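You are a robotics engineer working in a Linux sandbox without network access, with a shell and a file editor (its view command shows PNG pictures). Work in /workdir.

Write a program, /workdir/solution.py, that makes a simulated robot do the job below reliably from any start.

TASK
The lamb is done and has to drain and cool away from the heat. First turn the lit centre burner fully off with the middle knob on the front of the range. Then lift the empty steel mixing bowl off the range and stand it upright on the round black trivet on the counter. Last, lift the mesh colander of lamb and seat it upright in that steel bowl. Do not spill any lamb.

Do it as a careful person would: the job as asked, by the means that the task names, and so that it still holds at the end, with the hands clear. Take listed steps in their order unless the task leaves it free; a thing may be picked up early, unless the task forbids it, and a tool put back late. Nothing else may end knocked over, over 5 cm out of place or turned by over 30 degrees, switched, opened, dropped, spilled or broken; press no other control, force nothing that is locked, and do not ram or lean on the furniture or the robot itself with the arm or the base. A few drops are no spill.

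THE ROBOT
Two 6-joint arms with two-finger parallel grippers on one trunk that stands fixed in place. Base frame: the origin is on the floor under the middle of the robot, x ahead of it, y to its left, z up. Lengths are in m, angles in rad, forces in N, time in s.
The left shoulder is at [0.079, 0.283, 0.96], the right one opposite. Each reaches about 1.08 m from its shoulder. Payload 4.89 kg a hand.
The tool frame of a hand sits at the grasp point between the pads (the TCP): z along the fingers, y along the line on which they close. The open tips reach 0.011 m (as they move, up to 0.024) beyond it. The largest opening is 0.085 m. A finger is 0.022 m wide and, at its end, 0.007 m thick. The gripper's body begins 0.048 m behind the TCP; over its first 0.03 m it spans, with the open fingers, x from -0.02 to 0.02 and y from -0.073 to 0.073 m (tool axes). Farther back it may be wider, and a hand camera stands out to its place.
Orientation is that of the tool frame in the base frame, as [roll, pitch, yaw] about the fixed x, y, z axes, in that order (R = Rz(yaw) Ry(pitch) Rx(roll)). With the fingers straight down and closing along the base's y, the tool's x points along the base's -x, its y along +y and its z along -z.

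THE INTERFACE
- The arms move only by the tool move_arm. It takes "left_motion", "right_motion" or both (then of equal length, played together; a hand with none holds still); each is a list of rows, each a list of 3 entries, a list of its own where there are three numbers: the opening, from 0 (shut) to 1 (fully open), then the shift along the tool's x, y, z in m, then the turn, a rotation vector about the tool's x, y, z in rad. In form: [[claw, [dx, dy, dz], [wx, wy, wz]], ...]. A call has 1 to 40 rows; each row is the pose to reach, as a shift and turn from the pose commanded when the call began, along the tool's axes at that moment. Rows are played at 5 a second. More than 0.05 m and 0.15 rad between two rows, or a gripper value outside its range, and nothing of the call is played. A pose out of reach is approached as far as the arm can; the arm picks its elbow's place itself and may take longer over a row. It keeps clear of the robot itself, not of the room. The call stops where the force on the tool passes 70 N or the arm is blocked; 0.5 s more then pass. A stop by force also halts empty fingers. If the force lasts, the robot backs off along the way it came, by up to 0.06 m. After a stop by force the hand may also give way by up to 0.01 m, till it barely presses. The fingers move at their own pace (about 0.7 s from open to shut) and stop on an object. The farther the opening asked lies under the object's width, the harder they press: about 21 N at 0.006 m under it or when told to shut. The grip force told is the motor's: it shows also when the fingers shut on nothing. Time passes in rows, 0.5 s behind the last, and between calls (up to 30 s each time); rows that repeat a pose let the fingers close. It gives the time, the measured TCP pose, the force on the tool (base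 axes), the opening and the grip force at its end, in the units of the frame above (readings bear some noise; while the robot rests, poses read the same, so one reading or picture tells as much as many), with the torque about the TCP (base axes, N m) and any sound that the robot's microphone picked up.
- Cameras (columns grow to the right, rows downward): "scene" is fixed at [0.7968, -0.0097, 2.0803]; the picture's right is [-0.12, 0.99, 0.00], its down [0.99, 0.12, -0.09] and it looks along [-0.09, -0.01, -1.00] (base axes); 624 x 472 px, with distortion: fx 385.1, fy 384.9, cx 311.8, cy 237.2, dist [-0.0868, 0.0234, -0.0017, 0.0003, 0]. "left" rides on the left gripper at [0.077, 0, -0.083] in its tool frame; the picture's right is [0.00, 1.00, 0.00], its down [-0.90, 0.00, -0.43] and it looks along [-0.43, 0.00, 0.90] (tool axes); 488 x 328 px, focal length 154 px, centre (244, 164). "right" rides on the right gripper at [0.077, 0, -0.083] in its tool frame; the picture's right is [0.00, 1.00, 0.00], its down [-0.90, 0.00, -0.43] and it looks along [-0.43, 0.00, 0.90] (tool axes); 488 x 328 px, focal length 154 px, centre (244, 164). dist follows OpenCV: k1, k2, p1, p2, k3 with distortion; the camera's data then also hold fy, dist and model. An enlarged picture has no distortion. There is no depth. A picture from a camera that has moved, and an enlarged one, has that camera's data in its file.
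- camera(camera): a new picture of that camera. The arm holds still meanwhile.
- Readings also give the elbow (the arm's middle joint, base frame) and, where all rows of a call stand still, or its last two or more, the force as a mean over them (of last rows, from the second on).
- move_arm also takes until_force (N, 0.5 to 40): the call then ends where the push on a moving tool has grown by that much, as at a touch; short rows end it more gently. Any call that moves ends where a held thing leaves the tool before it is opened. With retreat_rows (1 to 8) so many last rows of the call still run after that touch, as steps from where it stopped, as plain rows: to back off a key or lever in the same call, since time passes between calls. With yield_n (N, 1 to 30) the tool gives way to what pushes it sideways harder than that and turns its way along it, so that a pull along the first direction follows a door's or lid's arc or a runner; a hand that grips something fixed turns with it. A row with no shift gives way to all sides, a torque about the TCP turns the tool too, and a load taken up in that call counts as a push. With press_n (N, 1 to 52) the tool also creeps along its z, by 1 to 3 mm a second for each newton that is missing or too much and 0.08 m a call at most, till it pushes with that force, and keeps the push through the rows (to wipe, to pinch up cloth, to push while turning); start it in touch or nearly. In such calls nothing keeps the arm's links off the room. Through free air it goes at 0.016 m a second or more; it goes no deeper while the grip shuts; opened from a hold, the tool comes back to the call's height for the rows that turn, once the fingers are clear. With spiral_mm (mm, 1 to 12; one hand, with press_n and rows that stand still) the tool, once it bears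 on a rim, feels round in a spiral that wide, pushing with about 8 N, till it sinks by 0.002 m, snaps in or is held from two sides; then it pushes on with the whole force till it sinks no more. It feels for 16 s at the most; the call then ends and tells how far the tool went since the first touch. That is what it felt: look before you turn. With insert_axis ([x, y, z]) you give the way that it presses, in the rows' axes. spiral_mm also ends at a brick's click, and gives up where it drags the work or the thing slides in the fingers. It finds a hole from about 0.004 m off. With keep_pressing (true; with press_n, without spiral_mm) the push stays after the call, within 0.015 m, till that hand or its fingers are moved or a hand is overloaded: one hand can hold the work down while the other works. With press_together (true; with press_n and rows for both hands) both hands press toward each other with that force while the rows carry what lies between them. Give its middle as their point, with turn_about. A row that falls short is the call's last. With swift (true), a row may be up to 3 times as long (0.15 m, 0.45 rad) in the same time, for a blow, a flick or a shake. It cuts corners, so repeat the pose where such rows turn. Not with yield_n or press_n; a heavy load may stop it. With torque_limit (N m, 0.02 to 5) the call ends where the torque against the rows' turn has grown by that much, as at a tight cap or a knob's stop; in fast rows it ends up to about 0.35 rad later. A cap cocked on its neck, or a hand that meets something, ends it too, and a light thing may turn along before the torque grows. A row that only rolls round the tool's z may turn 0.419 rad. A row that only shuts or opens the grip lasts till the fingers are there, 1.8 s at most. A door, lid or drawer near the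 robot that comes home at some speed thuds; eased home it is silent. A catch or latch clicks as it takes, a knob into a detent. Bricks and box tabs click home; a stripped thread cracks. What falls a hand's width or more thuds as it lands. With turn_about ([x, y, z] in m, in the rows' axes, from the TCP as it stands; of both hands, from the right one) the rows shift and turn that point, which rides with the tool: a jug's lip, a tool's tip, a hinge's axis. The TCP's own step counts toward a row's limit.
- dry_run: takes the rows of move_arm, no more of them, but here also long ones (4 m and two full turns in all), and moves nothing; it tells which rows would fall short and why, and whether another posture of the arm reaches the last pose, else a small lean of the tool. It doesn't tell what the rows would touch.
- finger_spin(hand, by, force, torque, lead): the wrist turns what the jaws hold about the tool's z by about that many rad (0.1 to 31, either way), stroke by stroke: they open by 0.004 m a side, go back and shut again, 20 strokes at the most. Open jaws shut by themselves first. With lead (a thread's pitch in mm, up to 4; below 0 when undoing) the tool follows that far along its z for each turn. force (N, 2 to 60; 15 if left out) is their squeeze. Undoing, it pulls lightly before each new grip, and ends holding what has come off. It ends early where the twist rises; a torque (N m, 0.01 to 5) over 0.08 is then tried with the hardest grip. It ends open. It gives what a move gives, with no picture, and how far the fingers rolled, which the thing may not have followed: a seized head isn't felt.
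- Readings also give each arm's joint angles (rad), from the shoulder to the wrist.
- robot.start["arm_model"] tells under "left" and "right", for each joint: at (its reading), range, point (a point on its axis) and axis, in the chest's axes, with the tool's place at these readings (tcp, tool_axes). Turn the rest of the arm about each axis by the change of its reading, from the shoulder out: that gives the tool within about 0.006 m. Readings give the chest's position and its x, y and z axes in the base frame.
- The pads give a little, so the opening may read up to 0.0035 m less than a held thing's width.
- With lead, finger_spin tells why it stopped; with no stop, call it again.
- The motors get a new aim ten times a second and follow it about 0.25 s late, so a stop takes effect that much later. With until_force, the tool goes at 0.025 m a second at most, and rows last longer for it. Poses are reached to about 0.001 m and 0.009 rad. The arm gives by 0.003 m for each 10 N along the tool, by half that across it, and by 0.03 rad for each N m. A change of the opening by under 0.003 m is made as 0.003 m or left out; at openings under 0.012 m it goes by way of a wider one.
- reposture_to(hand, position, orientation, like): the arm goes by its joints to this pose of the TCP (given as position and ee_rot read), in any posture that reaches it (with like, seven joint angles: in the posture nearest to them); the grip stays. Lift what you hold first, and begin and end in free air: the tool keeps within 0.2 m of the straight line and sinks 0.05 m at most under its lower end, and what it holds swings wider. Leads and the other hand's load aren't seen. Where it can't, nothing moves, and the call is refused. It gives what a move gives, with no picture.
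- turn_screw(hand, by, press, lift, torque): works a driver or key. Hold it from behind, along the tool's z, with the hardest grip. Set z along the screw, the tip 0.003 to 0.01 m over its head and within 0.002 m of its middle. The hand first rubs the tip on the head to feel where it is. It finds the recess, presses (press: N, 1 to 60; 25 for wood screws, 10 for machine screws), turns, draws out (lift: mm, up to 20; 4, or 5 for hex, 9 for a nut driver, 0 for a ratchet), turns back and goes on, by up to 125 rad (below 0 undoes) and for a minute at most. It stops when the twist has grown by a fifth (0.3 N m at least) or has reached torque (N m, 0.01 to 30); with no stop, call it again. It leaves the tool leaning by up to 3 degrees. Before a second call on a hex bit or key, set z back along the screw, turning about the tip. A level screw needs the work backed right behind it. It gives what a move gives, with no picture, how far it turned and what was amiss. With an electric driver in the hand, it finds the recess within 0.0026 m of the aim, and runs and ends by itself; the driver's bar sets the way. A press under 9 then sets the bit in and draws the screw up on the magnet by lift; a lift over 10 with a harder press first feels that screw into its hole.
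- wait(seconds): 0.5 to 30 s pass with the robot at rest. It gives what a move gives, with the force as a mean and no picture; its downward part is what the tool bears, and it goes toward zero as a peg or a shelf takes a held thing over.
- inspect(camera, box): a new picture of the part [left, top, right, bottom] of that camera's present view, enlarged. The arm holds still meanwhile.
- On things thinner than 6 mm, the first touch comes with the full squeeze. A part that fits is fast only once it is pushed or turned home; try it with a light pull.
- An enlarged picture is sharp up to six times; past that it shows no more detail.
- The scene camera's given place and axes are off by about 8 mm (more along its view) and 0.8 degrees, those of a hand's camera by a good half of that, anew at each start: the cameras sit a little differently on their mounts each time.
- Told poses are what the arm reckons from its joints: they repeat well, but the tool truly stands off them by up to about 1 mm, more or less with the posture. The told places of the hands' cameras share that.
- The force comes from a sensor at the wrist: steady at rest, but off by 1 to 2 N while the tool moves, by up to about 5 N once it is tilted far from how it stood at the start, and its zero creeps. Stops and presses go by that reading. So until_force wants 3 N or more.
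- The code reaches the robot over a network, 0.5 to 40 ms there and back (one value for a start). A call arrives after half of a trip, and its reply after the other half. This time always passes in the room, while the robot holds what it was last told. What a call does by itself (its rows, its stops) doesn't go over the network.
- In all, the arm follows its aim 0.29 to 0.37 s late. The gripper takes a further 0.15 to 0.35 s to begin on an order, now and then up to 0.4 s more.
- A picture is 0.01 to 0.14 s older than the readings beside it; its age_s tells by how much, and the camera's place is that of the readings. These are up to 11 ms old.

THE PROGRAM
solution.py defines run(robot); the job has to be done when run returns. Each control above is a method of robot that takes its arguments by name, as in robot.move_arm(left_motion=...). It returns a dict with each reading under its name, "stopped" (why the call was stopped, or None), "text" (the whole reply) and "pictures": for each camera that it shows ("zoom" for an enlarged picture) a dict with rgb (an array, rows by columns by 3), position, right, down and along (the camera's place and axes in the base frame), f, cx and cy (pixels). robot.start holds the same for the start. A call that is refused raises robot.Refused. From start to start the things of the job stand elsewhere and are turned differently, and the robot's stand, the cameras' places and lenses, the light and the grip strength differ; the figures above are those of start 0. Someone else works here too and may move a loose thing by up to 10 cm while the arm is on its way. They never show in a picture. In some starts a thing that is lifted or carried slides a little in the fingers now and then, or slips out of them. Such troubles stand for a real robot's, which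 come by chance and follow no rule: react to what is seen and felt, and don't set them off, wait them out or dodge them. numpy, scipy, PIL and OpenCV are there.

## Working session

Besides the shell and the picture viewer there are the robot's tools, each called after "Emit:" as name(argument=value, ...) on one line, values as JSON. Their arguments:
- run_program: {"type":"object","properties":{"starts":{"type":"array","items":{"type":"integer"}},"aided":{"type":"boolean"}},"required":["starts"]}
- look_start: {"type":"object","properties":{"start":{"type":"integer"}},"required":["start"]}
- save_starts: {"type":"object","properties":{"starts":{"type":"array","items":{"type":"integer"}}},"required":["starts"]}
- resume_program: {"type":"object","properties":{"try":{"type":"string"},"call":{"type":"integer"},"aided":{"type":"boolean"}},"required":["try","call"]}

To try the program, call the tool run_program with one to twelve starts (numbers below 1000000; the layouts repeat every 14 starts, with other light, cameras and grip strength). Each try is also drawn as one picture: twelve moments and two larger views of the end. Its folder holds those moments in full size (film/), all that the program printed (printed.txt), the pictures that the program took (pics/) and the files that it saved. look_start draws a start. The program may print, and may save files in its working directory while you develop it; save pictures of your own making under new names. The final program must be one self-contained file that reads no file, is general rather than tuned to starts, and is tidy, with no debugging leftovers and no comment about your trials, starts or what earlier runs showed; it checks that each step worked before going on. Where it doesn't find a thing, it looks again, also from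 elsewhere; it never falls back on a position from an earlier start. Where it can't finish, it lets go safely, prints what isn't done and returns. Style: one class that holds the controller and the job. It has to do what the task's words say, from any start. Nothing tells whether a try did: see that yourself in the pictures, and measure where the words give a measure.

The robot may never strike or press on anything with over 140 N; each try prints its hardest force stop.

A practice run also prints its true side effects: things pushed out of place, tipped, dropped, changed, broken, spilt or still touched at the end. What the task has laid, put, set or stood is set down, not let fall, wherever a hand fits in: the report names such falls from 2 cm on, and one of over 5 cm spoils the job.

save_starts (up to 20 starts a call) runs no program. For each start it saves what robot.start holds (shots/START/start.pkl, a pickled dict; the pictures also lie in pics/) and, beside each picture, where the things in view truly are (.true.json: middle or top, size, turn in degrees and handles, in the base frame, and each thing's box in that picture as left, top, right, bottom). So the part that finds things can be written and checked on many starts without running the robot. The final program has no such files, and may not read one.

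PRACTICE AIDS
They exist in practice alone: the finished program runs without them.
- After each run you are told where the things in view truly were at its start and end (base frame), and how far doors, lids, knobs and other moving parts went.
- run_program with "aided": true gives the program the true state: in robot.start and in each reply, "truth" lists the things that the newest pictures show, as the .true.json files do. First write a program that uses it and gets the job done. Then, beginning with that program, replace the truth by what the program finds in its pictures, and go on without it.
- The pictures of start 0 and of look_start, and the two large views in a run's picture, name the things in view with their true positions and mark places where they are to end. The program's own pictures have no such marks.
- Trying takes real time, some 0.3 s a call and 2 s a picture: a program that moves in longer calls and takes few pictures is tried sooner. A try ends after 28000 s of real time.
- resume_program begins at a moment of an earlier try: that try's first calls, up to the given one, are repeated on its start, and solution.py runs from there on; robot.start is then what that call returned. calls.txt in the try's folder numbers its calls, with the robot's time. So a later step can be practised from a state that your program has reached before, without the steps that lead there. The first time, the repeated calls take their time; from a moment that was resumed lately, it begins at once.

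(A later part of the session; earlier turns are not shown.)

```bash
cd /workdir; cat > dev/aided.py <<'E'
import pickle, warnings
import numpy as np
from scipy.spatial.transform import Rotation
warnings.filterwarnings('ignore')
np.set_printoptions(precision=4, suppress=True, linewidth=160)
UP = np.array([0.0, 0.0, 1.0])
SIDE = {'left': 1, 'right': -1}
OTHER = {'left': 'right', 'right': 'left'}
BOWL = dict(name='steel mixing bowl', radius=0.144, height=0.089, seat=0.127, lean=np.radians(38), depth=0.018)
COL = dict(name='mesh colander', radius=0.136, height=0.127, seat=0.118, lean=np.radians(30), depth=0.02)

def unit(v):
    return np.asarray(v, float) / np.linalg.norm(v)
def frame(z, x):
    z = unit(z); x = unit(x - z * (np.asarray(x) @ z))
    return np.column_stack([x, np.cross(z, x), z])
def heading(a):
    return np.array([np.cos(a), np.sin(a), 0.0])
def wrap(a):
    return (a + np.pi) % (2 * np.pi) - np.pi
class Trouble(Exception):
    pass

class Job:
    def __init__(self, robot):
        self.robot = robot; self.state = robot.start
        self.claw = {'left': 1.0, 'right': 1.0}
        self.limits = np.array(robot.start['arm_model']['left']['range'])
        self.log = []; self.T = {}
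        self.note_truth(robot.start, 'start')
    def note_truth(self, r, tag):
        for t in r['truth']:
            old = self.T.get(t['name'])
            if old and 'centre' in t and t['name'] != 'large burner cap' and 'grate' not in t['name'] and 'pepper' not in t['name']:
                d = np.array(t['centre']) - old['centre']
                if np.linalg.norm(d) > 0.002 or t.get('tilt') != old.get('tilt'):
                    print('   [%s t=%.1f] %s moved %s -> %s tilt %s yaw %s' % (tag, r['time_s'] if 'time_s' in r else -1, t['name'], d, t['centre'], t.get('tilt'), t.get('yaw')))
            self.T[t['name']] = t
    def look(self, cam, tag):
        r = self.robot.camera(camera=cam)
        self.note_truth(r, tag)
        self.log.append(dict(tag=tag, cam=cam, pic=r['pictures'][cam], truth=dict(self.T), seen=[t['name'] for t in r['truth']], state={k: v for k, v in self.state.items() if k not in ('pictures', 'truth', 'text')}))
        return r['pictures'][cam]
    def zoom(self, cam, box, tag):
        r = self.robot.inspect(camera=cam, box=[int(b) for b in box])
        self.log.append(dict(tag=tag, cam=cam, pic=r['pictures']['zoom'], truth=dict(self.T), state={k: v for k, v in self.state.items() if k not in ('pictures', 'truth', 'text')}))
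    def rim(self, v):
        t = self.T[v['name']]
        return np.array(t['centre']) + UP * v['height'] / 2
    # ---- kinematics
    def ik(self, hand, p, R, flip=False):
        s = SIDE[hand]; z = R[:, 2]
        c = p - 0.242 * z - np.array([0.06, 0.42 * s, 0.96])
        r = np.hypot(c[0], c[1])
        if r < 0.2: return None
        phi = np.arctan2(c[1], c[0]) + s * np.arcsin(0.134 / r)
        e, n = heading(phi), heading(phi + np.pi / 2)
        q5 = np.arccos(np.clip(-s * (z @ n), -0.9999, 0.9999)) * (-1 if flip else 1)
        u = np.cross((z - (z @ n) * n) / np.sin(q5), n)
        w = c - 0.1 * u; a, b = w @ e, w[2]
        c3 = (a * a + b * b - 0.425 ** 2 - 0.392 ** 2) / (2 * 0.425 * 0.392)
        if abs(c3) > 1: return None
        q3 = np.arccos(c3); q1 = np.arctan2(a, b) - np.arctan2(0.392 * np.sin(q3), 0.425 + 0.392 * c3)
        q4 = wrap(np.arctan2(u[2], u @ e) + q1 + q3 - 1.8) + 1.8
        q6 = np.arctan2(s * np.cross(u, R[:, 0]) @ z, -u @ R[:, 0])
        return np.array([-s * phi, q1, 0, q3, q4, q5, q6])
    def tool_axes(self, hand, q):
        s = SIDE[hand]; e, n = heading(-s * q[0]), heading(-s * q[0] + np.pi / 2)
        a = q[4] - q[1] - q[3]; u = e * np.cos(a) + UP * np.sin(a)
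        z = np.cross(n, u) * np.sin(q[5]) - s * n * np.cos(q[5])
        return frame(z, -u * np.cos(q[6]) + s * np.cross(z, u) * np.sin(q[6]))
    def ease(self, hand, poses, flip=False):
        worst = 9; before = None
        for p, R in poses:
            q = self.ik(hand, p, R, flip)
            if q is None or (before is not None and abs(q - before).max() > 2): return -1
            room = np.delete(np.minimum(q - self.limits[:, 0], self.limits[:, 1] - q), 2).min()
            worst = min(worst, room, q[3] - 0.3, 2.7 - q[3], abs(np.sin(q[5])) - 0.25); before = q
        return worst
    # ---- motion
    def pose(self, hand):
        return np.array(self.state[hand + '_position']), Rotation.from_euler('xyz', self.state[hand + '_ee_rot']).as_matrix()
    def follow(self, hand, poses, **options):
        for k in range(0, len(poses), 40):
            p0, R0 = self.pose(hand)
            rows = [[self.claw[hand], (R0.T @ (p - p0)).tolist(), Rotation.from_matrix(R0.T @ R).as_rotvec().tolist()] for p, R in poses[k:k + 40]]
            self.state = self.robot.move_arm(**{hand + '_motion': rows}, **options)
            if self.state['stopped']:
                print('   stop t=%.1f' % self.state['time_s'], hand, self.state['stopped'][:110], self.pose(hand)[0]); break
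        else:
            miss = np.linalg.norm(self.pose(hand)[0] - poses[-1][0])
            if miss > 0.006: print('   SHORT', hand, miss, self.state['text'][-400:])
        return self.state['stopped']
    def line(self, a, b, step=0.04, turn=0.13, smooth=False):
        w = Rotation.from_matrix(a[1].T @ b[1]).as_rotvec()
        n = max(np.linalg.norm(b[0] - a[0]) / step, np.linalg.norm(w) / turn)
        n = max(1, int(np.ceil(n * (1.5 if smooth else 1))))
        t = np.arange(1, n + 1) / n
        if smooth: t = t * t * (3 - 2 * t)
        return [(a[0] + (b[0] - a[0]) * k, a[1] @ Rotation.from_rotvec(w * k).as_matrix()) for k in t]
    def move(self, hand, p, R=None, step=0.04, turn=0.13, smooth=False, **options):
        now = self.pose(hand)
        return self.follow(hand, self.line(now, (p, now[1] if R is None else R), step, turn, smooth), **options)
    def glide(self, hand, p, R):
        now = self.pose(hand); q0 = np.array(self.state[hand + '_joint angles']); q1 = self.ik(hand, p, R, q0[5] < 0)
        if q1 is None: raise Trouble('out of reach')
        poses = []; a = now
        for t in np.linspace(0, 1, 5)[1:]:
            b = (now[0] + (p - now[0]) * t, self.tool_axes(hand, q0 + (q1 - q0) * t))
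            poses += self.line(a, b); a = b
        for k in range(0, len(poses), 20):
            self.follow(hand, poses[k:k + 20])
    def reposture(self, hand, p, R, flip):
        self.state = self.robot.reposture_to(hand=hand, position=p.tolist(), orientation=Rotation.from_matrix(R).as_euler('xyz').tolist(), like=self.ik(hand, p, R, flip).tolist())
    def grip(self, hand, claw, rows=3, **o):
        self.claw[hand] = claw
        self.follow(hand, [self.pose(hand)] * rows, **o)
    def feel(self, hand, tag):
        self.state = self.robot.wait(seconds=0.5)
        print('   %s t=%.1f' % (tag, self.state['time_s']), hand, 'F', self.state[hand + '_force'], 'T', self.state[hand + '_torque'], 'w', self.state[hand + '_grip_width'], self.state[hand + '_grasp_force'])
        return np.array(self.state[hand + '_force'])
    def park(self, hand):
        self.glide(hand, np.array([0.40, 0.47 * SIDE[hand], 1.27]), frame(-UP, np.array([-1.0, 0, 0])))
    # ---- job
    def knob(self):
        k = self.T['centre burner knob']; inward = -unit(k['axis']); K = np.array(k['pivot']); left = np.cross(UP, inward)
        h = 'left'
        self.reposture(h, np.array([0.45, 0.33, 1.17]), frame(inward, UP), True)
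        self.glide(h, K - inward * 0.25 + UP * 0.16, frame(inward, UP))
        self.look(h, 'row')
        for u in (60, 175, 290): self.zoom(h, [u, 140, u + 140, 234], 'rowzoom')
        self.move(h, K - inward * 0.15 + UP * 0.02)
        self.look(h, 'knobwide')
        self.zoom(h, [184, 110, 304, 190], 'knob0')
        self.claw[h] = 0.45
        self.move(h, K - inward * 0.13, frame(inward, -left))
        self.zoom(h, [184, 110, 304, 190], 'knob-')
        self.glide(h, K - inward * 0.13, frame(inward, left))
        self.zoom(h, [184, 110, 304, 190], 'knob+')
        self.move(h, K - inward * 0.07)
        self.move(h, K - inward * 0.052, until_force=5)
        self.grip(h, 0); self.feel(h, 'knob')
        p, R = self.pose(h)
        self.follow(h, [(p, R @ Rotation.from_rotvec([0, 0, a]).as_matrix()) for a in np.r_[np.arange(0.12, 1.35, 0.12), np.arange(1.36, 1.9, 0.025)]], torque_limit=0.3)
        self.feel(h, 'turned')
        self.grip(h, 0.45)
        self.move(h, K - inward * 0.15 + UP * 0.02, frame(inward, UP))
        self.look(h, 'knobwide_off'); print('knob', self.T['centre burner knob']['now'])
        self.zoom(h, [184, 110, 304, 190], 'knob_off')
        self.move(h, K - inward * 0.25 + UP * 0.16)
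        self.glide(h, np.array([0.45, 0.33, 1.17]), frame(inward, UP))
        self.reposture(h, np.array([0.40, 0.47, 1.27]), frame(-UP, np.array([-1.0, 0, 0])), False)
        self.front = np.arctan2(-inward[1], -inward[0])
    def grip_pose(self, v, rim, az, roll, back=0.0, up=0.0):
        o = heading(az); z = -o * np.sin(v['lean']) - UP * np.cos(v['lean'])
        return rim - UP * (0.003 - up) + o * v['seat'] + z * (v['depth'] - back), frame(z, roll * np.cross(UP, o))
    def leg_ease(self, hand, v, a, b, az0, az1, roll, high):
        poses = [self.grip_pose(v, a, az0, roll, 0.07, 0.08), self.grip_pose(v, a, az0, roll)]
        for t in (0, 0.5, 1):
            c = a + (b - a) * t; c[2] = high
            poses.append(self.grip_pose(v, c, az0 + (az1 - az0) * t, roll))
        poses += [self.grip_pose(v, b, az1, roll), self.grip_pose(v, b, az1, roll, 0.07, 0.08)]
        return self.ease(hand, poses)
    def plan_leg(self, hand, v, a, b, high, starts, ends, rolls=(1, -1)):
        best = (-9,)
        for a0 in starts:
            for a1 in ends:
                for roll in rolls:
                    e = self.leg_ease(hand, v, a, b, self.front + a0, self.front + a1, roll, high)
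                    score = min(e, 0.5) - 0.05 * abs(a0) - 0.05 * abs(a1) - 0.03 * abs(a1 - a0)
                    if score > best[0]: best = (score, e, self.front + a0, self.front + a1, roll)
        return best[1:]
    def pick(self, hand, v, az, roll, tag):
        self.claw[hand] = 0.5
        self.glide(hand, *self.grip_pose(v, self.rim(v), az, roll, 0.07, 0.09))
        self.look(hand, tag + '_high')
        self.move(hand, *self.grip_pose(v, self.rim(v), az, roll, 0.07, 0.0))
        self.look(hand, tag + '_pre')
        self.move(hand, *self.grip_pose(v, self.rim(v), az, roll, 0.07, 0.0))
        self.move(hand, *self.grip_pose(v, self.rim(v), az, roll), until_force=4)
        self.feel(hand, 'open')
        self.grip(hand, 0); self.feel(hand, 'shut')
        self.look(hand, tag + '_shut')
    def carry(self, hand, v, target, az0, az1, tag, step=0.03):
        p, R = self.pose(hand); c = self.rim(v); poses = []
        n = int(np.ceil(1.5 * max(np.linalg.norm(target - c) / step, abs(az1 - az0) / 0.08))) + 1
        for t in np.arange(1, n + 1) / n:
            t = t * t * (3 - 2 * t); Z = Rotation.from_rotvec(UP * (az1 - az0) * t).as_matrix()
            poses.append((c + (target - c) * t + Z @ (p - c), Z @ R))
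        s = self.follow(hand, poses)
        self.feel(hand, tag); self.look(hand, tag)
        if self.state[hand + '_grip_width'] < 0.003:
            self.look('scene', 'lost'); raise Trouble('lost it')
    def release(self, hand, tag):
        self.grip(hand, 0.35); self.look(hand, tag + '_open')
        p, R = self.pose(hand)
        self.move(hand, p - R[:, 2] * 0.075, step=0.015)
        self.look(hand, tag + '_back')
        p, R = self.pose(hand)
        self.move(hand, p + UP * 0.09)
        self.look(hand, tag + '_above')
    def lower(self, hand, tag):
        self.move(hand, self.pose(hand)[0] - UP * 0.04, step=0.003, until_force=3.5); self.feel(hand, tag); self.look(hand, tag)
    def bowl(self):
        trivet = lambda: np.array(self.T['trivet']['centre']) + UP * (0.009 + BOWL['height'])
        a = self.rim(BOWL); self.spot = a - UP * BOWL['height']; high = a[2] + 0.05; h = 'right'
        e, az0, az1, roll = self.plan_leg(h, BOWL, a, trivet(), high, np.radians(np.arange(-60, 61, 20)), np.radians(np.arange(-100, 101, 20)))
        print('bowl plan', e, np.degrees([az0 - self.front, az1 - self.front]), roll)
        self.pick(h, BOWL, az0, roll, 'bowl')
        self.carry(h, BOWL, self.rim(BOWL) + UP * 0.015, 0, 0, 'bowl_lift1', 0.01)
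        self.carry(h, BOWL, self.rim(BOWL) + UP * 0.035, 0, 0, 'bowl_lift2', 0.015)
        self.carry(h, BOWL, np.r_[trivet()[:2], high], az0, az1, 'bowl_hover')
        self.carry(h, BOWL, np.r_[trivet()[:2], high], 0, 0, 'bowl_hover2')
        self.carry(h, BOWL, trivet() + UP * 0.015, 0, 0, 'bowl_low', 0.015)
        self.lower(h, 'bowl_down')
        self.release(h, 'bowl')
        p, R = self.pose(h)
        self.move(h, p + heading(az1) * 0.1 - UP * 0.09); self.look(h, 'bowl_check')
        self.move(h, p + heading(az1) * 0.1)
    def colander(self):
        goal = lambda: self.rim(BOWL) + UP * (COL['height'] - BOWL['height'] + 0.004)
        a = self.rim(COL); high = 1.035 + 0.02 + COL['height']; starts = np.radians(np.arange(-45, 46, 15)); ends = np.radians(np.arange(-100, 101, 20))
        for h in ('right', 'left'):
            e, az0, az1, roll = self.plan_leg(h, COL, a, goal(), high, starts, ends)
            print('single', h, e)
            if e > 0.2: break
        else:
            mid = self.spot + UP * (COL['height'] + 0.012) + heading(self.front) * 0.01
            l, r = self.front - np.radians(40), self.front + np.radians(40)
            print('left leg', self.leg_ease('left', COL, a, mid, l, l, -1, high - 0.01))
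            self.park('right')
            self.pick('left', COL, l, -1, 'col')
            self.carry('left', COL, self.rim(COL) + UP * 0.015, 0, 0, 'col_lift1', 0.01)
            self.carry('left', COL, np.r_[self.rim(COL)[:2], high - 0.01] + heading(self.front) * 0.03, 0, 0, 'col_lift2', 0.015)
            self.carry('left', COL, np.r_[mid[:2], high - 0.01], 0, 0, 'col_over')
            self.carry('left', COL, mid, 0, 0, 'col_mid', 0.015)
            h = 'right'
            e, az0, az1, roll = self.plan_leg(h, COL, mid, goal(), high, [r - self.front], ends, (1,))
            print('right leg', e, np.degrees([az0 - self.front, az1 - self.front]), roll)
            self.pick(h, COL, az0, roll, 'take'); self.feel('left', 'giver'); self.look('scene', 'handover')
            self.release('left', 'give'); self.feel(h, 'taken')
            self.park('left')
            h = None
        if h:
            print('single plan', h, e, np.degrees([az0 - self.front, az1 - self.front]), roll)
            self.park(OTHER[h]); self.pick(h, COL, az0, roll, 'col')
            self.carry(h, COL, self.rim(COL) + UP * 0.015, 0, 0, 'col_lift1', 0.01)
        else: h = 'right'
        self.carry(h, COL, np.r_[self.rim(COL)[:2], high], 0, 0, 'col_lift3', 0.015)
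        self.look('scene', 'scene_mid')
        self.carry(h, COL, np.r_[goal()[:2], high], az0, az1, 'col_hover')
        self.carry(h, COL, np.r_[goal()[:2], high], 0, 0, 'col_hover2')
        self.carry(h, COL, goal() + UP * 0.04, 0, 0, 'col_half', 0.015)
        self.carry(h, COL, goal() + UP * 0.015, 0, 0, 'col_low', 0.015)
        self.lower(h, 'col_down')
        self.release(h, 'col'); self.park(h); self.look('scene', 'end')
    def run(self):
        try:
            self.park('right'); self.knob(); self.look('scene', 'scene1'); self.bowl(); self.colander()
        except Trouble as t:
            print('TROUBLE', t)
        finally:
            pickle.dump(self.log, open('log.pkl', 'wb'))
def run(robot):
    Job(robot).run()
E
cp dev/aided.py solution.py
```

```text
(no output)
```

Emit:
run_program(starts=[0], aided=true)

```text
start 0: the program crashed; ended at 3 s after 1 calls; force stops 0; side effects: none; picture: runs/006_start0/film.png
truly, at the start (base frame, m): centre burner knob middle [0.715, 0.2, 0.832], turned to 90.0 degrees (shut 0.0, open 165.0); steel mixing bowl middle [0.891, -0.021, 0.99], turned -90.0 degrees; trivet middle [0.739, -0.41, 0.929], turned -165.0 degrees; mesh colander middle [0.881, 0.429, 1.009], turned -90.0 degrees; bowl top [0.891, -0.021, 0.949], turned -90.0 degrees; front left burner knob middle [0.715, 0.355, 0.832], turned to 0.0 degrees (shut 0.0, open 165.0); wooden spatula middle [0.81, 0.144, 0.949], turned 84.0 degrees; back left burner knob middle [0.715, 0.44, 0.832], turned to 0.0 degrees (shut 0.0, open 165.0); oven light knob middle [0.715, 0.525, 0.832], turned to 0.0 degrees (shut 0.0, open 90.0)
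truly, at the end (base frame, m): centre burner knob middle [0.715, 0.2, 0.832], turned to 90.0 degrees (shut 0.0, open 165.0); steel mixing bowl middle [0.891, -0.021, 0.99], turned -90.0 degrees; trivet middle [0.739, -0.41, 0.929], turned -165.0 degrees; mesh colander middle [0.881, 0.429, 1.009], turned -90.0 degrees; bowl top [0.891, -0.021, 0.949], turned -90.0 degrees; front left burner knob middle [0.715, 0.355, 0.832], turned to 0.0 degrees (shut 0.0, open 165.0); wooden spatula middle [0.81, 0.144, 0.949], turned 84.0 degrees; back left burner knob middle [0.715, 0.44, 0.832], turned to 0.0 degrees (shut 0.0, open 165.0); oven light knob middle [0.715, 0.525, 0.832], turned to 0.0 degrees (shut 0.0, open 90.0)
truly, parts that move: centre burner knob turns from 0 (shut) to 165 (open) degrees: 90 at the start, 90 to 90 on the way, 90 at the end; front left burner knob turns from 0 (shut) to 165 (open) degrees: 0 at the start, 0 to 0 on the way, 0 at the end; back left burner knob turns from 0 (shut) to 165 (open) degrees: 0 at the start, 0 to 0 on the way, 0 at the end; oven light knob turns from 0 (shut) to 90 (open) degrees: 0 at the start, 0 to 0 on the way, 0 at the end
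Traceback (most recent call last):
  File "solution.py", line 265, in run
    Job(robot).run()
    ~~~~~~~~~~~~~~^^
  File "solution.py", line 259, in run
    self.park('right'); self.knob(); self.look('scene', 'scene1'); self.bowl(); self.colander()
                        ~~~~~~~~~^^
  File "solution.py", line 128, in knob
    self.reposture(h, np.array([0.45, 0.33, 1.17]), frame(inward, UP), True)
    ~~~~~~~~~~~~~~^^^^^^^^^^^^^^^^^^^^^^^^^^^^^^^^^^^^^^^^^^^^^^^^^^^^^^^^^^
  File "solution.py", line 114, in reposture
    self.state = self.robot.reposture_to(hand=hand, position=p.tolist(), orientation=Rotation.from_matrix(R).as_euler('xyz').tolist(), like=self.ik(hand, p, R, flip).tolist())
                                                                                                                                            ^^^^^^^^^^^^^^^^^^^^^^^^^^^^^^^^
AttributeError: 'NoneType' object has no attribute 'tolist'
```

```bash
cd /workdir; sed -i "s/np.array(\[0.45, 0.33, 1.17\]), frame(inward, UP)/np.array([0.50, 0.25, 1.2]), frame(inward - 0.5 * UP, UP)/" dev/aided.py; cp dev/aided.py solution.py
```

```text
(no output)
```

Emit:
run_program(starts=[0], aided=true)

```text
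start 0: the program ran to its end; ended at 183 s after 136 calls; force stops 0; side effects: none; picture: runs/007_start0/film.png
truly, at the start (base frame, m): centre burner knob middle [0.715, 0.2, 0.832], turned to 90.0 degrees (shut 0.0, open 165.0); steel mixing bowl middle [0.891, -0.021, 0.99], turned -90.0 degrees; trivet middle [0.739, -0.41, 0.929], turned -165.0 degrees; mesh colander middle [0.881, 0.429, 1.009], turned -90.0 degrees; bowl top [0.891, -0.021, 0.949], turned -90.0 degrees; front left burner knob middle [0.715, 0.355, 0.832], turned to 0.0 degrees (shut 0.0, open 165.0); wooden spatula middle [0.81, 0.144, 0.949], turned 84.0 degrees; back left burner knob middle [0.715, 0.44, 0.832], turned to 0.0 degrees (shut 0.0, open 165.0); oven light knob middle [0.715, 0.525, 0.832], turned to 0.0 degrees (shut 0.0, open 90.0)
truly, at the end (base frame, m): centre burner knob middle [0.715, 0.2, 0.832], turned to -0.0 degrees (shut 0.0, open 165.0); steel mixing bowl middle [0.729, -0.413, 0.983], turned -111.0 degrees; trivet middle [0.739, -0.41, 0.929], turned -165.0 degrees; mesh colander middle [0.732, -0.414, 1.006], turned -126.0 degrees; bowl top [0.729, -0.413, 0.942], turned -111.0 degrees
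truly, parts that move: centre burner knob turns from 0 (shut) to 165 (open) degrees: 90 at the start, -0 to 92.1 on the way, -0 at the end; front left burner knob turns from 0 (shut) to 165 (open) degrees: 0 at the start, 0 to 0 on the way, 0 at the end; back left burner knob turns from 0 (shut) to 165 (open) degrees: 0 at the start, 0 to 0 on the way, 0 at the end; oven light knob turns from 0 (shut) to 90 (open) degrees: 0 at the start, 0 to 0 on the way, 0 at the end; front right burner knob turns from 0 (shut) to 165 (open) degrees: 0 at the start, 0 to 0 on the way, 0 at the end; back right burner knob turns from 0 (shut) to 165 (open) degrees: 0 at the start, 0 to 0 on the way, 0 at the end; oven dial turns from 0 (shut) to 260 (open) degrees: 0 at the start, 0 to 0 on the way, 0 at the end; oven door turns from 0 (shut) to 88 (open) degrees: -0 at the start, -0 to -0 on the way, -0 at the end
w -85.0
   col_mid t=125.2 left F [0.3, -0.9, -4.2] T [0.37, 0.38, -0.01] w 0.0116 17.7
   [col_mid t=-1.0] mesh colander moved [-0.002  0.    -0.085] -> [0.88, -0.022, 1.022] tilt 2 yaw -85.0
right leg 0.6493130067969859 [40.  0.] 1
   open t=136.7 right F [-0.6, -0.1, 0.3] T [-0.01, -0.05, -0.05] w 0.0424 0.1
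   shut t=139.7 right F [-0.5, -3.2, -0.1] T [-0.58, 0.14, -0.01] w 0.0112 18.2
   [take_shut t=-1.0] mesh colander moved [0.005 0.006 0.007] -> [0.885, -0.016, 1.028] tilt 2 yaw -84.0
   giver t=140.7 left F [0.5, 3.2, 0.3] T [0.12, 0.13, -0.09] w 0.0112 18.6
   [give_open t=-1.0] mesh colander moved [0.001 0.    0.002] -> [0.886, -0.016, 1.03] tilt 2 yaw -85.0
   taken t=146.5 right F [-0.1, 0.4, 0.3] T [-0.33, 0.3, -0.07] w 0.0108 18.6
   col_lift3 t=154.9 right F [-0.2, 0.0, -4.0] T [-0.27, 0.27, -0.07] w 0.0108 19.1
   [col_lift3 t=-1.0] mesh colander moved [ 0.    -0.001  0.091] -> [0.886, -0.017, 1.121] tilt 3 yaw -85.0
   col_hover t=162.2 right F [-1.1, 0.1, -3.3] T [0.01, 0.32, -0.05] w 0.0112 18.4
   [col_hover t=-1.0] mesh colander moved [-0.145 -0.395 -0.007] -> [0.741, -0.412, 1.114] tilt 2 yaw -125.0
   col_hover2 t=164.4 right F [-1.4, 0.6, -2.9] T [-0.04, 0.32, -0.09] w 0.0116 18.7
   [col_hover2 t=-1.0] mesh colander moved [-0.001  0.001  0.002] -> [0.74, -0.411, 1.116] tilt 2 yaw -125.0
   col_half t=167.9 right F [-1.1, 0.1, -2.5] T [0.02, 0.38, -0.05] w 0.0116 18.5
   [col_half t=-1.0] mesh colander moved [ 0.    -0.001 -0.07 ] -> [0.74, -0.412, 1.046] tilt 2 yaw -125.0
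   col_low t=170.5 right F [-0.9, 0.3, -2.6] T [-0.05, 0.39, -0.07] w 0.0116 18.1
   [col_low t=-1.0] mesh colander moved [ 0.     0.    -0.025] -> [0.74, -0.412, 1.021] tilt 2 yaw -125.0
   stop t=172.6 right stopped in row 8 (right hand): the force on the tool changed by as much as was asked; the commanded pose now l [ 0.6224 -0.4126  1.0442]
   col_down t=173.6 right F [-0.4, 0.1, -0.7] T [0.02, 0.31, -0.06] w 0.0116 18.0
   [col_down t=-1.0] mesh colander moved [ 0.001 -0.001 -0.014] -> [0.741, -0.413, 1.007] tilt 2 yaw -125.0
   [col_open t=-1.0] steel mixing bowl moved [-0.007  0.     0.002] -> [0.733, -0.412, 0.985] tilt 2 yaw -110.0
   [col_open t=-1.0] mesh colander moved [-0.005 -0.001  0.001] -> [0.736, -0.414, 1.008] tilt 2 yaw -126.0
   [col_back t=-1.0] steel mixing bowl moved [-0.004 -0.001 -0.002] -> [0.729, -0.413, 0.983] tilt 0 yaw -111.0
   [col_back t=-1.0] mesh colander moved [-0.004  0.    -0.002] -> [0.732, -0.414, 1.006] tilt 0 yaw -126.0
```

```bash
cd /workdir; head -48 runs/007_start0/printed.txt | cut -c1-190; ls runs/007_start0
```

```text
   knob t=27.6 left F [-1.9, -1.1, -1.0] T [-0.12, -0.44, -0.04] w 0.0148 20.5
   stop t=33.0 left stopped in row 25 (left hand): the torque grew by the amount asked; the commanded pose is now the measured one [0.6796 0.1996 0.8323]
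   turned t=34.0 left F [-1.5, -1.1, -0.2] T [-0.2, -0.3, 0.15] w 0.0148 21.4
knob -0.0
bowl plan 0.5387838668829108 [  0. -20.] 1
   open t=56.6 right F [-2.0, 0.4, 2.0] T [-0.04, -0.07, -0.07] w 0.0428 0.1
   shut t=60.5 right F [-1.8, 0.5, 1.9] T [-0.05, 0.36, -0.09] w 0.0096 20.2
   [bowl_shut t=-1.0] steel mixing bowl moved [0.007 0.    0.007] -> [0.898, -0.021, 0.997] tilt 2 yaw -90.0
   bowl_lift1 t=63.9 right F [-1.5, 0.5, -1.8] T [-0.05, 0.41, -0.11] w 0.0096 19.9
   [bowl_lift1 t=-1.0] steel mixing bowl moved [0.    0.    0.017] -> [0.898, -0.021, 1.014] tilt 3 yaw -90.0
   bowl_lift2 t=66.7 right F [-1.3, 0.7, -2.4] T [-0.06, 0.37, -0.13] w 0.0096 19.8
   [bowl_lift2 t=-1.0] steel mixing bowl moved [0.    0.    0.035] -> [0.898, -0.021, 1.049] tilt 3 yaw -90.0
   bowl_hover t=73.0 right F [-2.2, 0.3, -1.3] T [0.21, 0.34, -0.01] w 0.0096 19.9
   [bowl_hover t=-1.0] steel mixing bowl moved [-0.158 -0.389 -0.008] -> [0.74, -0.41, 1.041] tilt 3 yaw -109.0
   bowl_hover2 t=75.2 right F [-2.5, 0.2, -1.3] T [0.21, 0.3, 0.02] w 0.0096 19.7
   [bowl_hover2 t=-1.0] steel mixing bowl moved [-0.001  0.    -0.002] -> [0.739, -0.41, 1.039] tilt 3 yaw -109.0
   bowl_low t=78.1 right F [-2.6, 0.7, -1.7] T [0.14, 0.27, -0.04] w 0.0096 19.8
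   [bowl_low t=-1.0] steel mixing bowl moved [-0.001  0.    -0.041] -> [0.738, -0.41, 0.998] tilt 3 yaw -109.0
   stop t=80.1 right stopped in row 7 (right hand): the force on the tool changed by as much as was asked; the commanded pose now l [ 0.6233 -0.3677  1.0027]
   bowl_down t=81.1 right F [-2.3, -0.4, -1.0] T [0.27, 0.18, 0.08] w 0.0096 19.6
   [bowl_down t=-1.0] steel mixing bowl moved [ 0.     0.    -0.013] -> [0.738, -0.41, 0.985] tilt 3 yaw -109.0
   [bowl_open t=-1.0] steel mixing bowl moved [ 0.002 -0.002 -0.002] -> [0.74, -0.412, 0.983] tilt 0 yaw -110.0
single right -1
single left -1
left leg 0.3469981987373405
   open t=103.9 left F [0.4, -0.6, -0.4] T [0.06, 0.04, -0.03] w 0.0424 0.1
   shut t=107.7 left F [0.6, -0.7, -0.9] T [0.32, 0.39, -0.02] w 0.01 19.6
   [col_shut t=-1.0] mesh colander moved [0.011 0.    0.004] -> [0.892, 0.429, 1.013] tilt 2 yaw -86.0
   col_lift1 t=110.3 left F [0.5, -1.2, -4.6] T [0.39, 0.38, 0.0] w 0.0104 19.4
   [col_lift1 t=-1.0] mesh colander moved [ 0.    -0.001  0.014] -> [0.892, 0.428, 1.027] tilt 2 yaw -86.0
   col_lift2 t=114.9 left F [0.4, -0.9, -4.4] T [0.37, 0.4, -0.01] w 0.0104 19.5
   [col_lift2 t=-1.0] mesh colander moved [-0.03   0.001  0.081] -> [0.862, 0.429, 1.108] tilt 2 yaw -86.0
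   col_over t=121.5 left F [0.7, -0.7, -4.2] T [0.34, 0.44, -0.04] w 0.0116 17.5
   [col_over t=-1.0] mesh colander moved [ 0.02  -0.451 -0.001] -> [0.882, -0.022, 1.107] tilt 2 yaw -85.0
   col_mid t=125.2 left F [0.3, -0.9, -4.2] T [0.37, 0.38, -0.01] w 0.0116 17.7
   [col_mid t=-1.0] mesh colander moved [-0.002  0.    -0.085] -> [0.88, -0.022, 1.022] tilt 2 yaw -85.0
right leg 0.6493130067969859 [40.  0.] 1
   open t=136.7 right F [-0.6, -0.1, 0.3] T [-0.01, -0.05, -0.05] w 0.0424 0.1
   shut t=139.7 right F [-0.5, -3.2, -0.1] T [-0.58, 0.14, -0.01] w 0.0112 18.2
   [take_shut t=-1.0] mesh colander moved [0.005 0.006 0.007] -> [0.885, -0.016, 1.028] tilt 2 yaw -84.0
   giver t=140.7 left F [0.5, 3.2, 0.3] T [0.12, 0.13, -0.09] w 0.0112 18.6
   [give_open t=-1.0] mesh colander moved [0.001 0.    0.002] -> [0.886, -0.016, 1.03] tilt 2 yaw -85.0
   taken t=146.5 right F [-0.1, 0.4, 0.3] T [-0.33, 0.3, -0.07] w 0.0108 18.6
   col_lift3 t=154.9 right F [-0.2, 0.0, -4.0] T [-0.27, 0.27, -0.07] w 0.0108 19.1
   [col_lift3 t=-1.0] mesh colander moved [ 0.    -0.001  0.091] -> [0.886, -0.017, 1.121] tilt 3 yaw -85.0
   col_hover t=162.2 right F [-1.1, 0.1, -3.3] T [0.01, 0.32, -0.05] w 0.0112 18.4
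   [col_hover t=-1.0] mesh colander moved [-0.145 -0.395 -0.007] -> [0.741, -0.412, 1.114] tilt 2 yaw -125.0
   col_hover2 t=164.4 right F [-1.4, 0.6, -2.9] T [-0.04, 0.32, -0.09] w 0.0116 18.7
calls.txt
film
film.png
log.pkl
pics
printed.txt
solution.py
```

View /workdir/runs/007_start0/film.png

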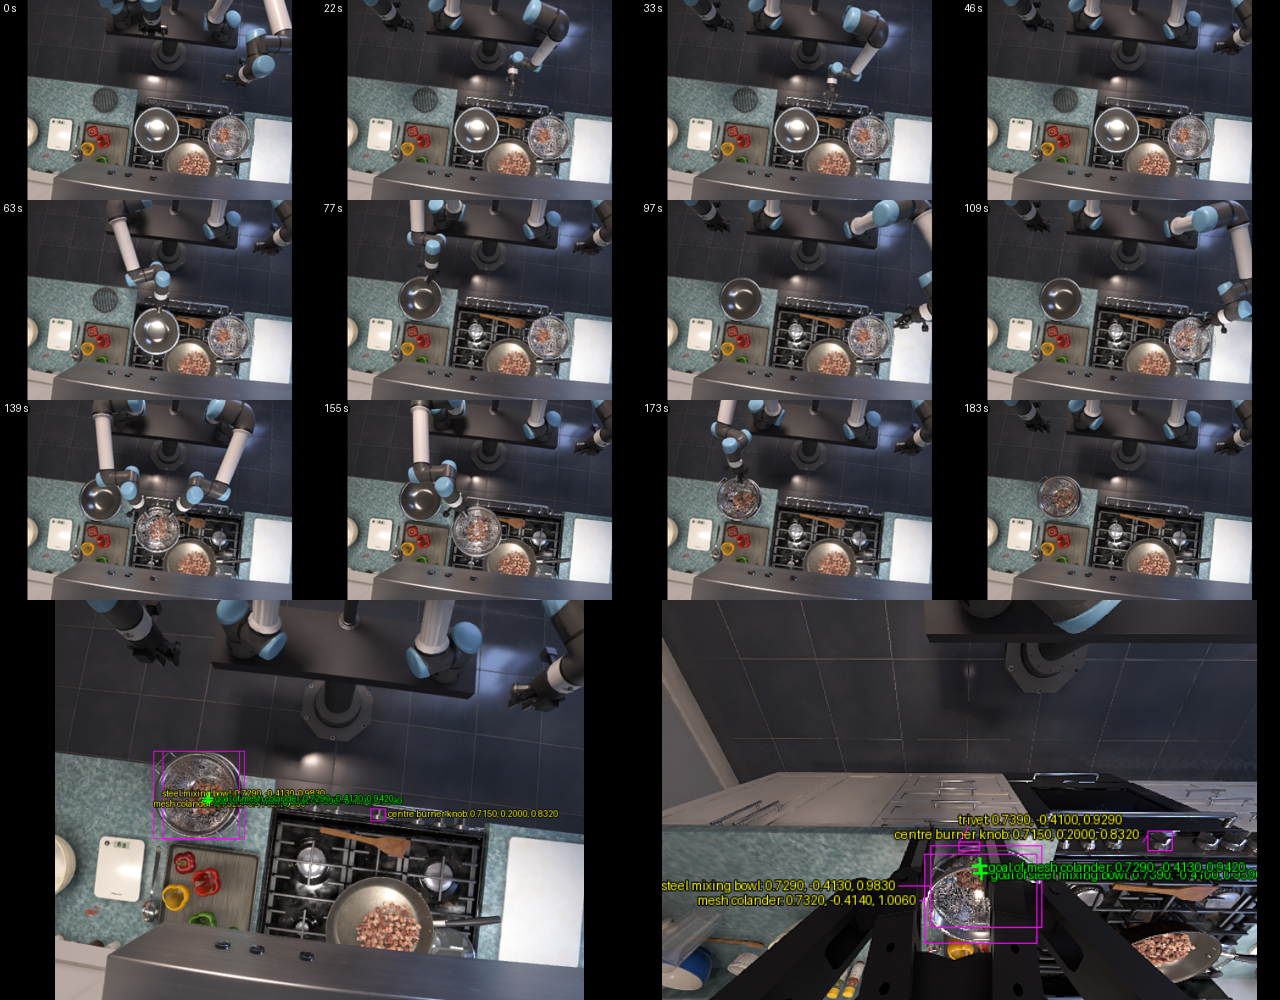

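```bash
cd /workdir; python3 - <<'E'
s=open('dev/aided.py').read()
s=s.replace("UP = np.array([0.0, 0.0, 1.0])","import builtins\nDBG = open('dbg.txt', 'w')\ndef print(*a):\n    builtins.print(*a, file=DBG, flush=True)\nUP = np.array([0.0, 0.0, 1.0])",1)
s=s.replace("seat=0.118, lean=np.radians(30), depth=0.02","seat=0.118, lean=np.radians(31), depth=0.014")
s=s.replace("seat=0.127, lean=np.radians(38), depth=0.018","seat=0.125, lean=np.radians(36.5), depth=0.018")
s=s.replace("""        self.grip(hand, 0.35); self.look(hand, tag + '_open')
""","""        p, R = self.pose(hand); inner = R[:, 1] * np.sign(R[2, 1])
        self.grip(hand, 0.19, 2); self.claw[hand] = 0.26
        self.follow(hand, [(p + inner * 0.002, R)] * 3); self.look(hand, tag + '_open')
""")
s=s.replace("print('TROUBLE', t)","builtins.print('TROUBLE', t)")
open('dev/aided.py','w').write(s)
E
cp dev/aided.py solution.py
```

```text
(no output)
```

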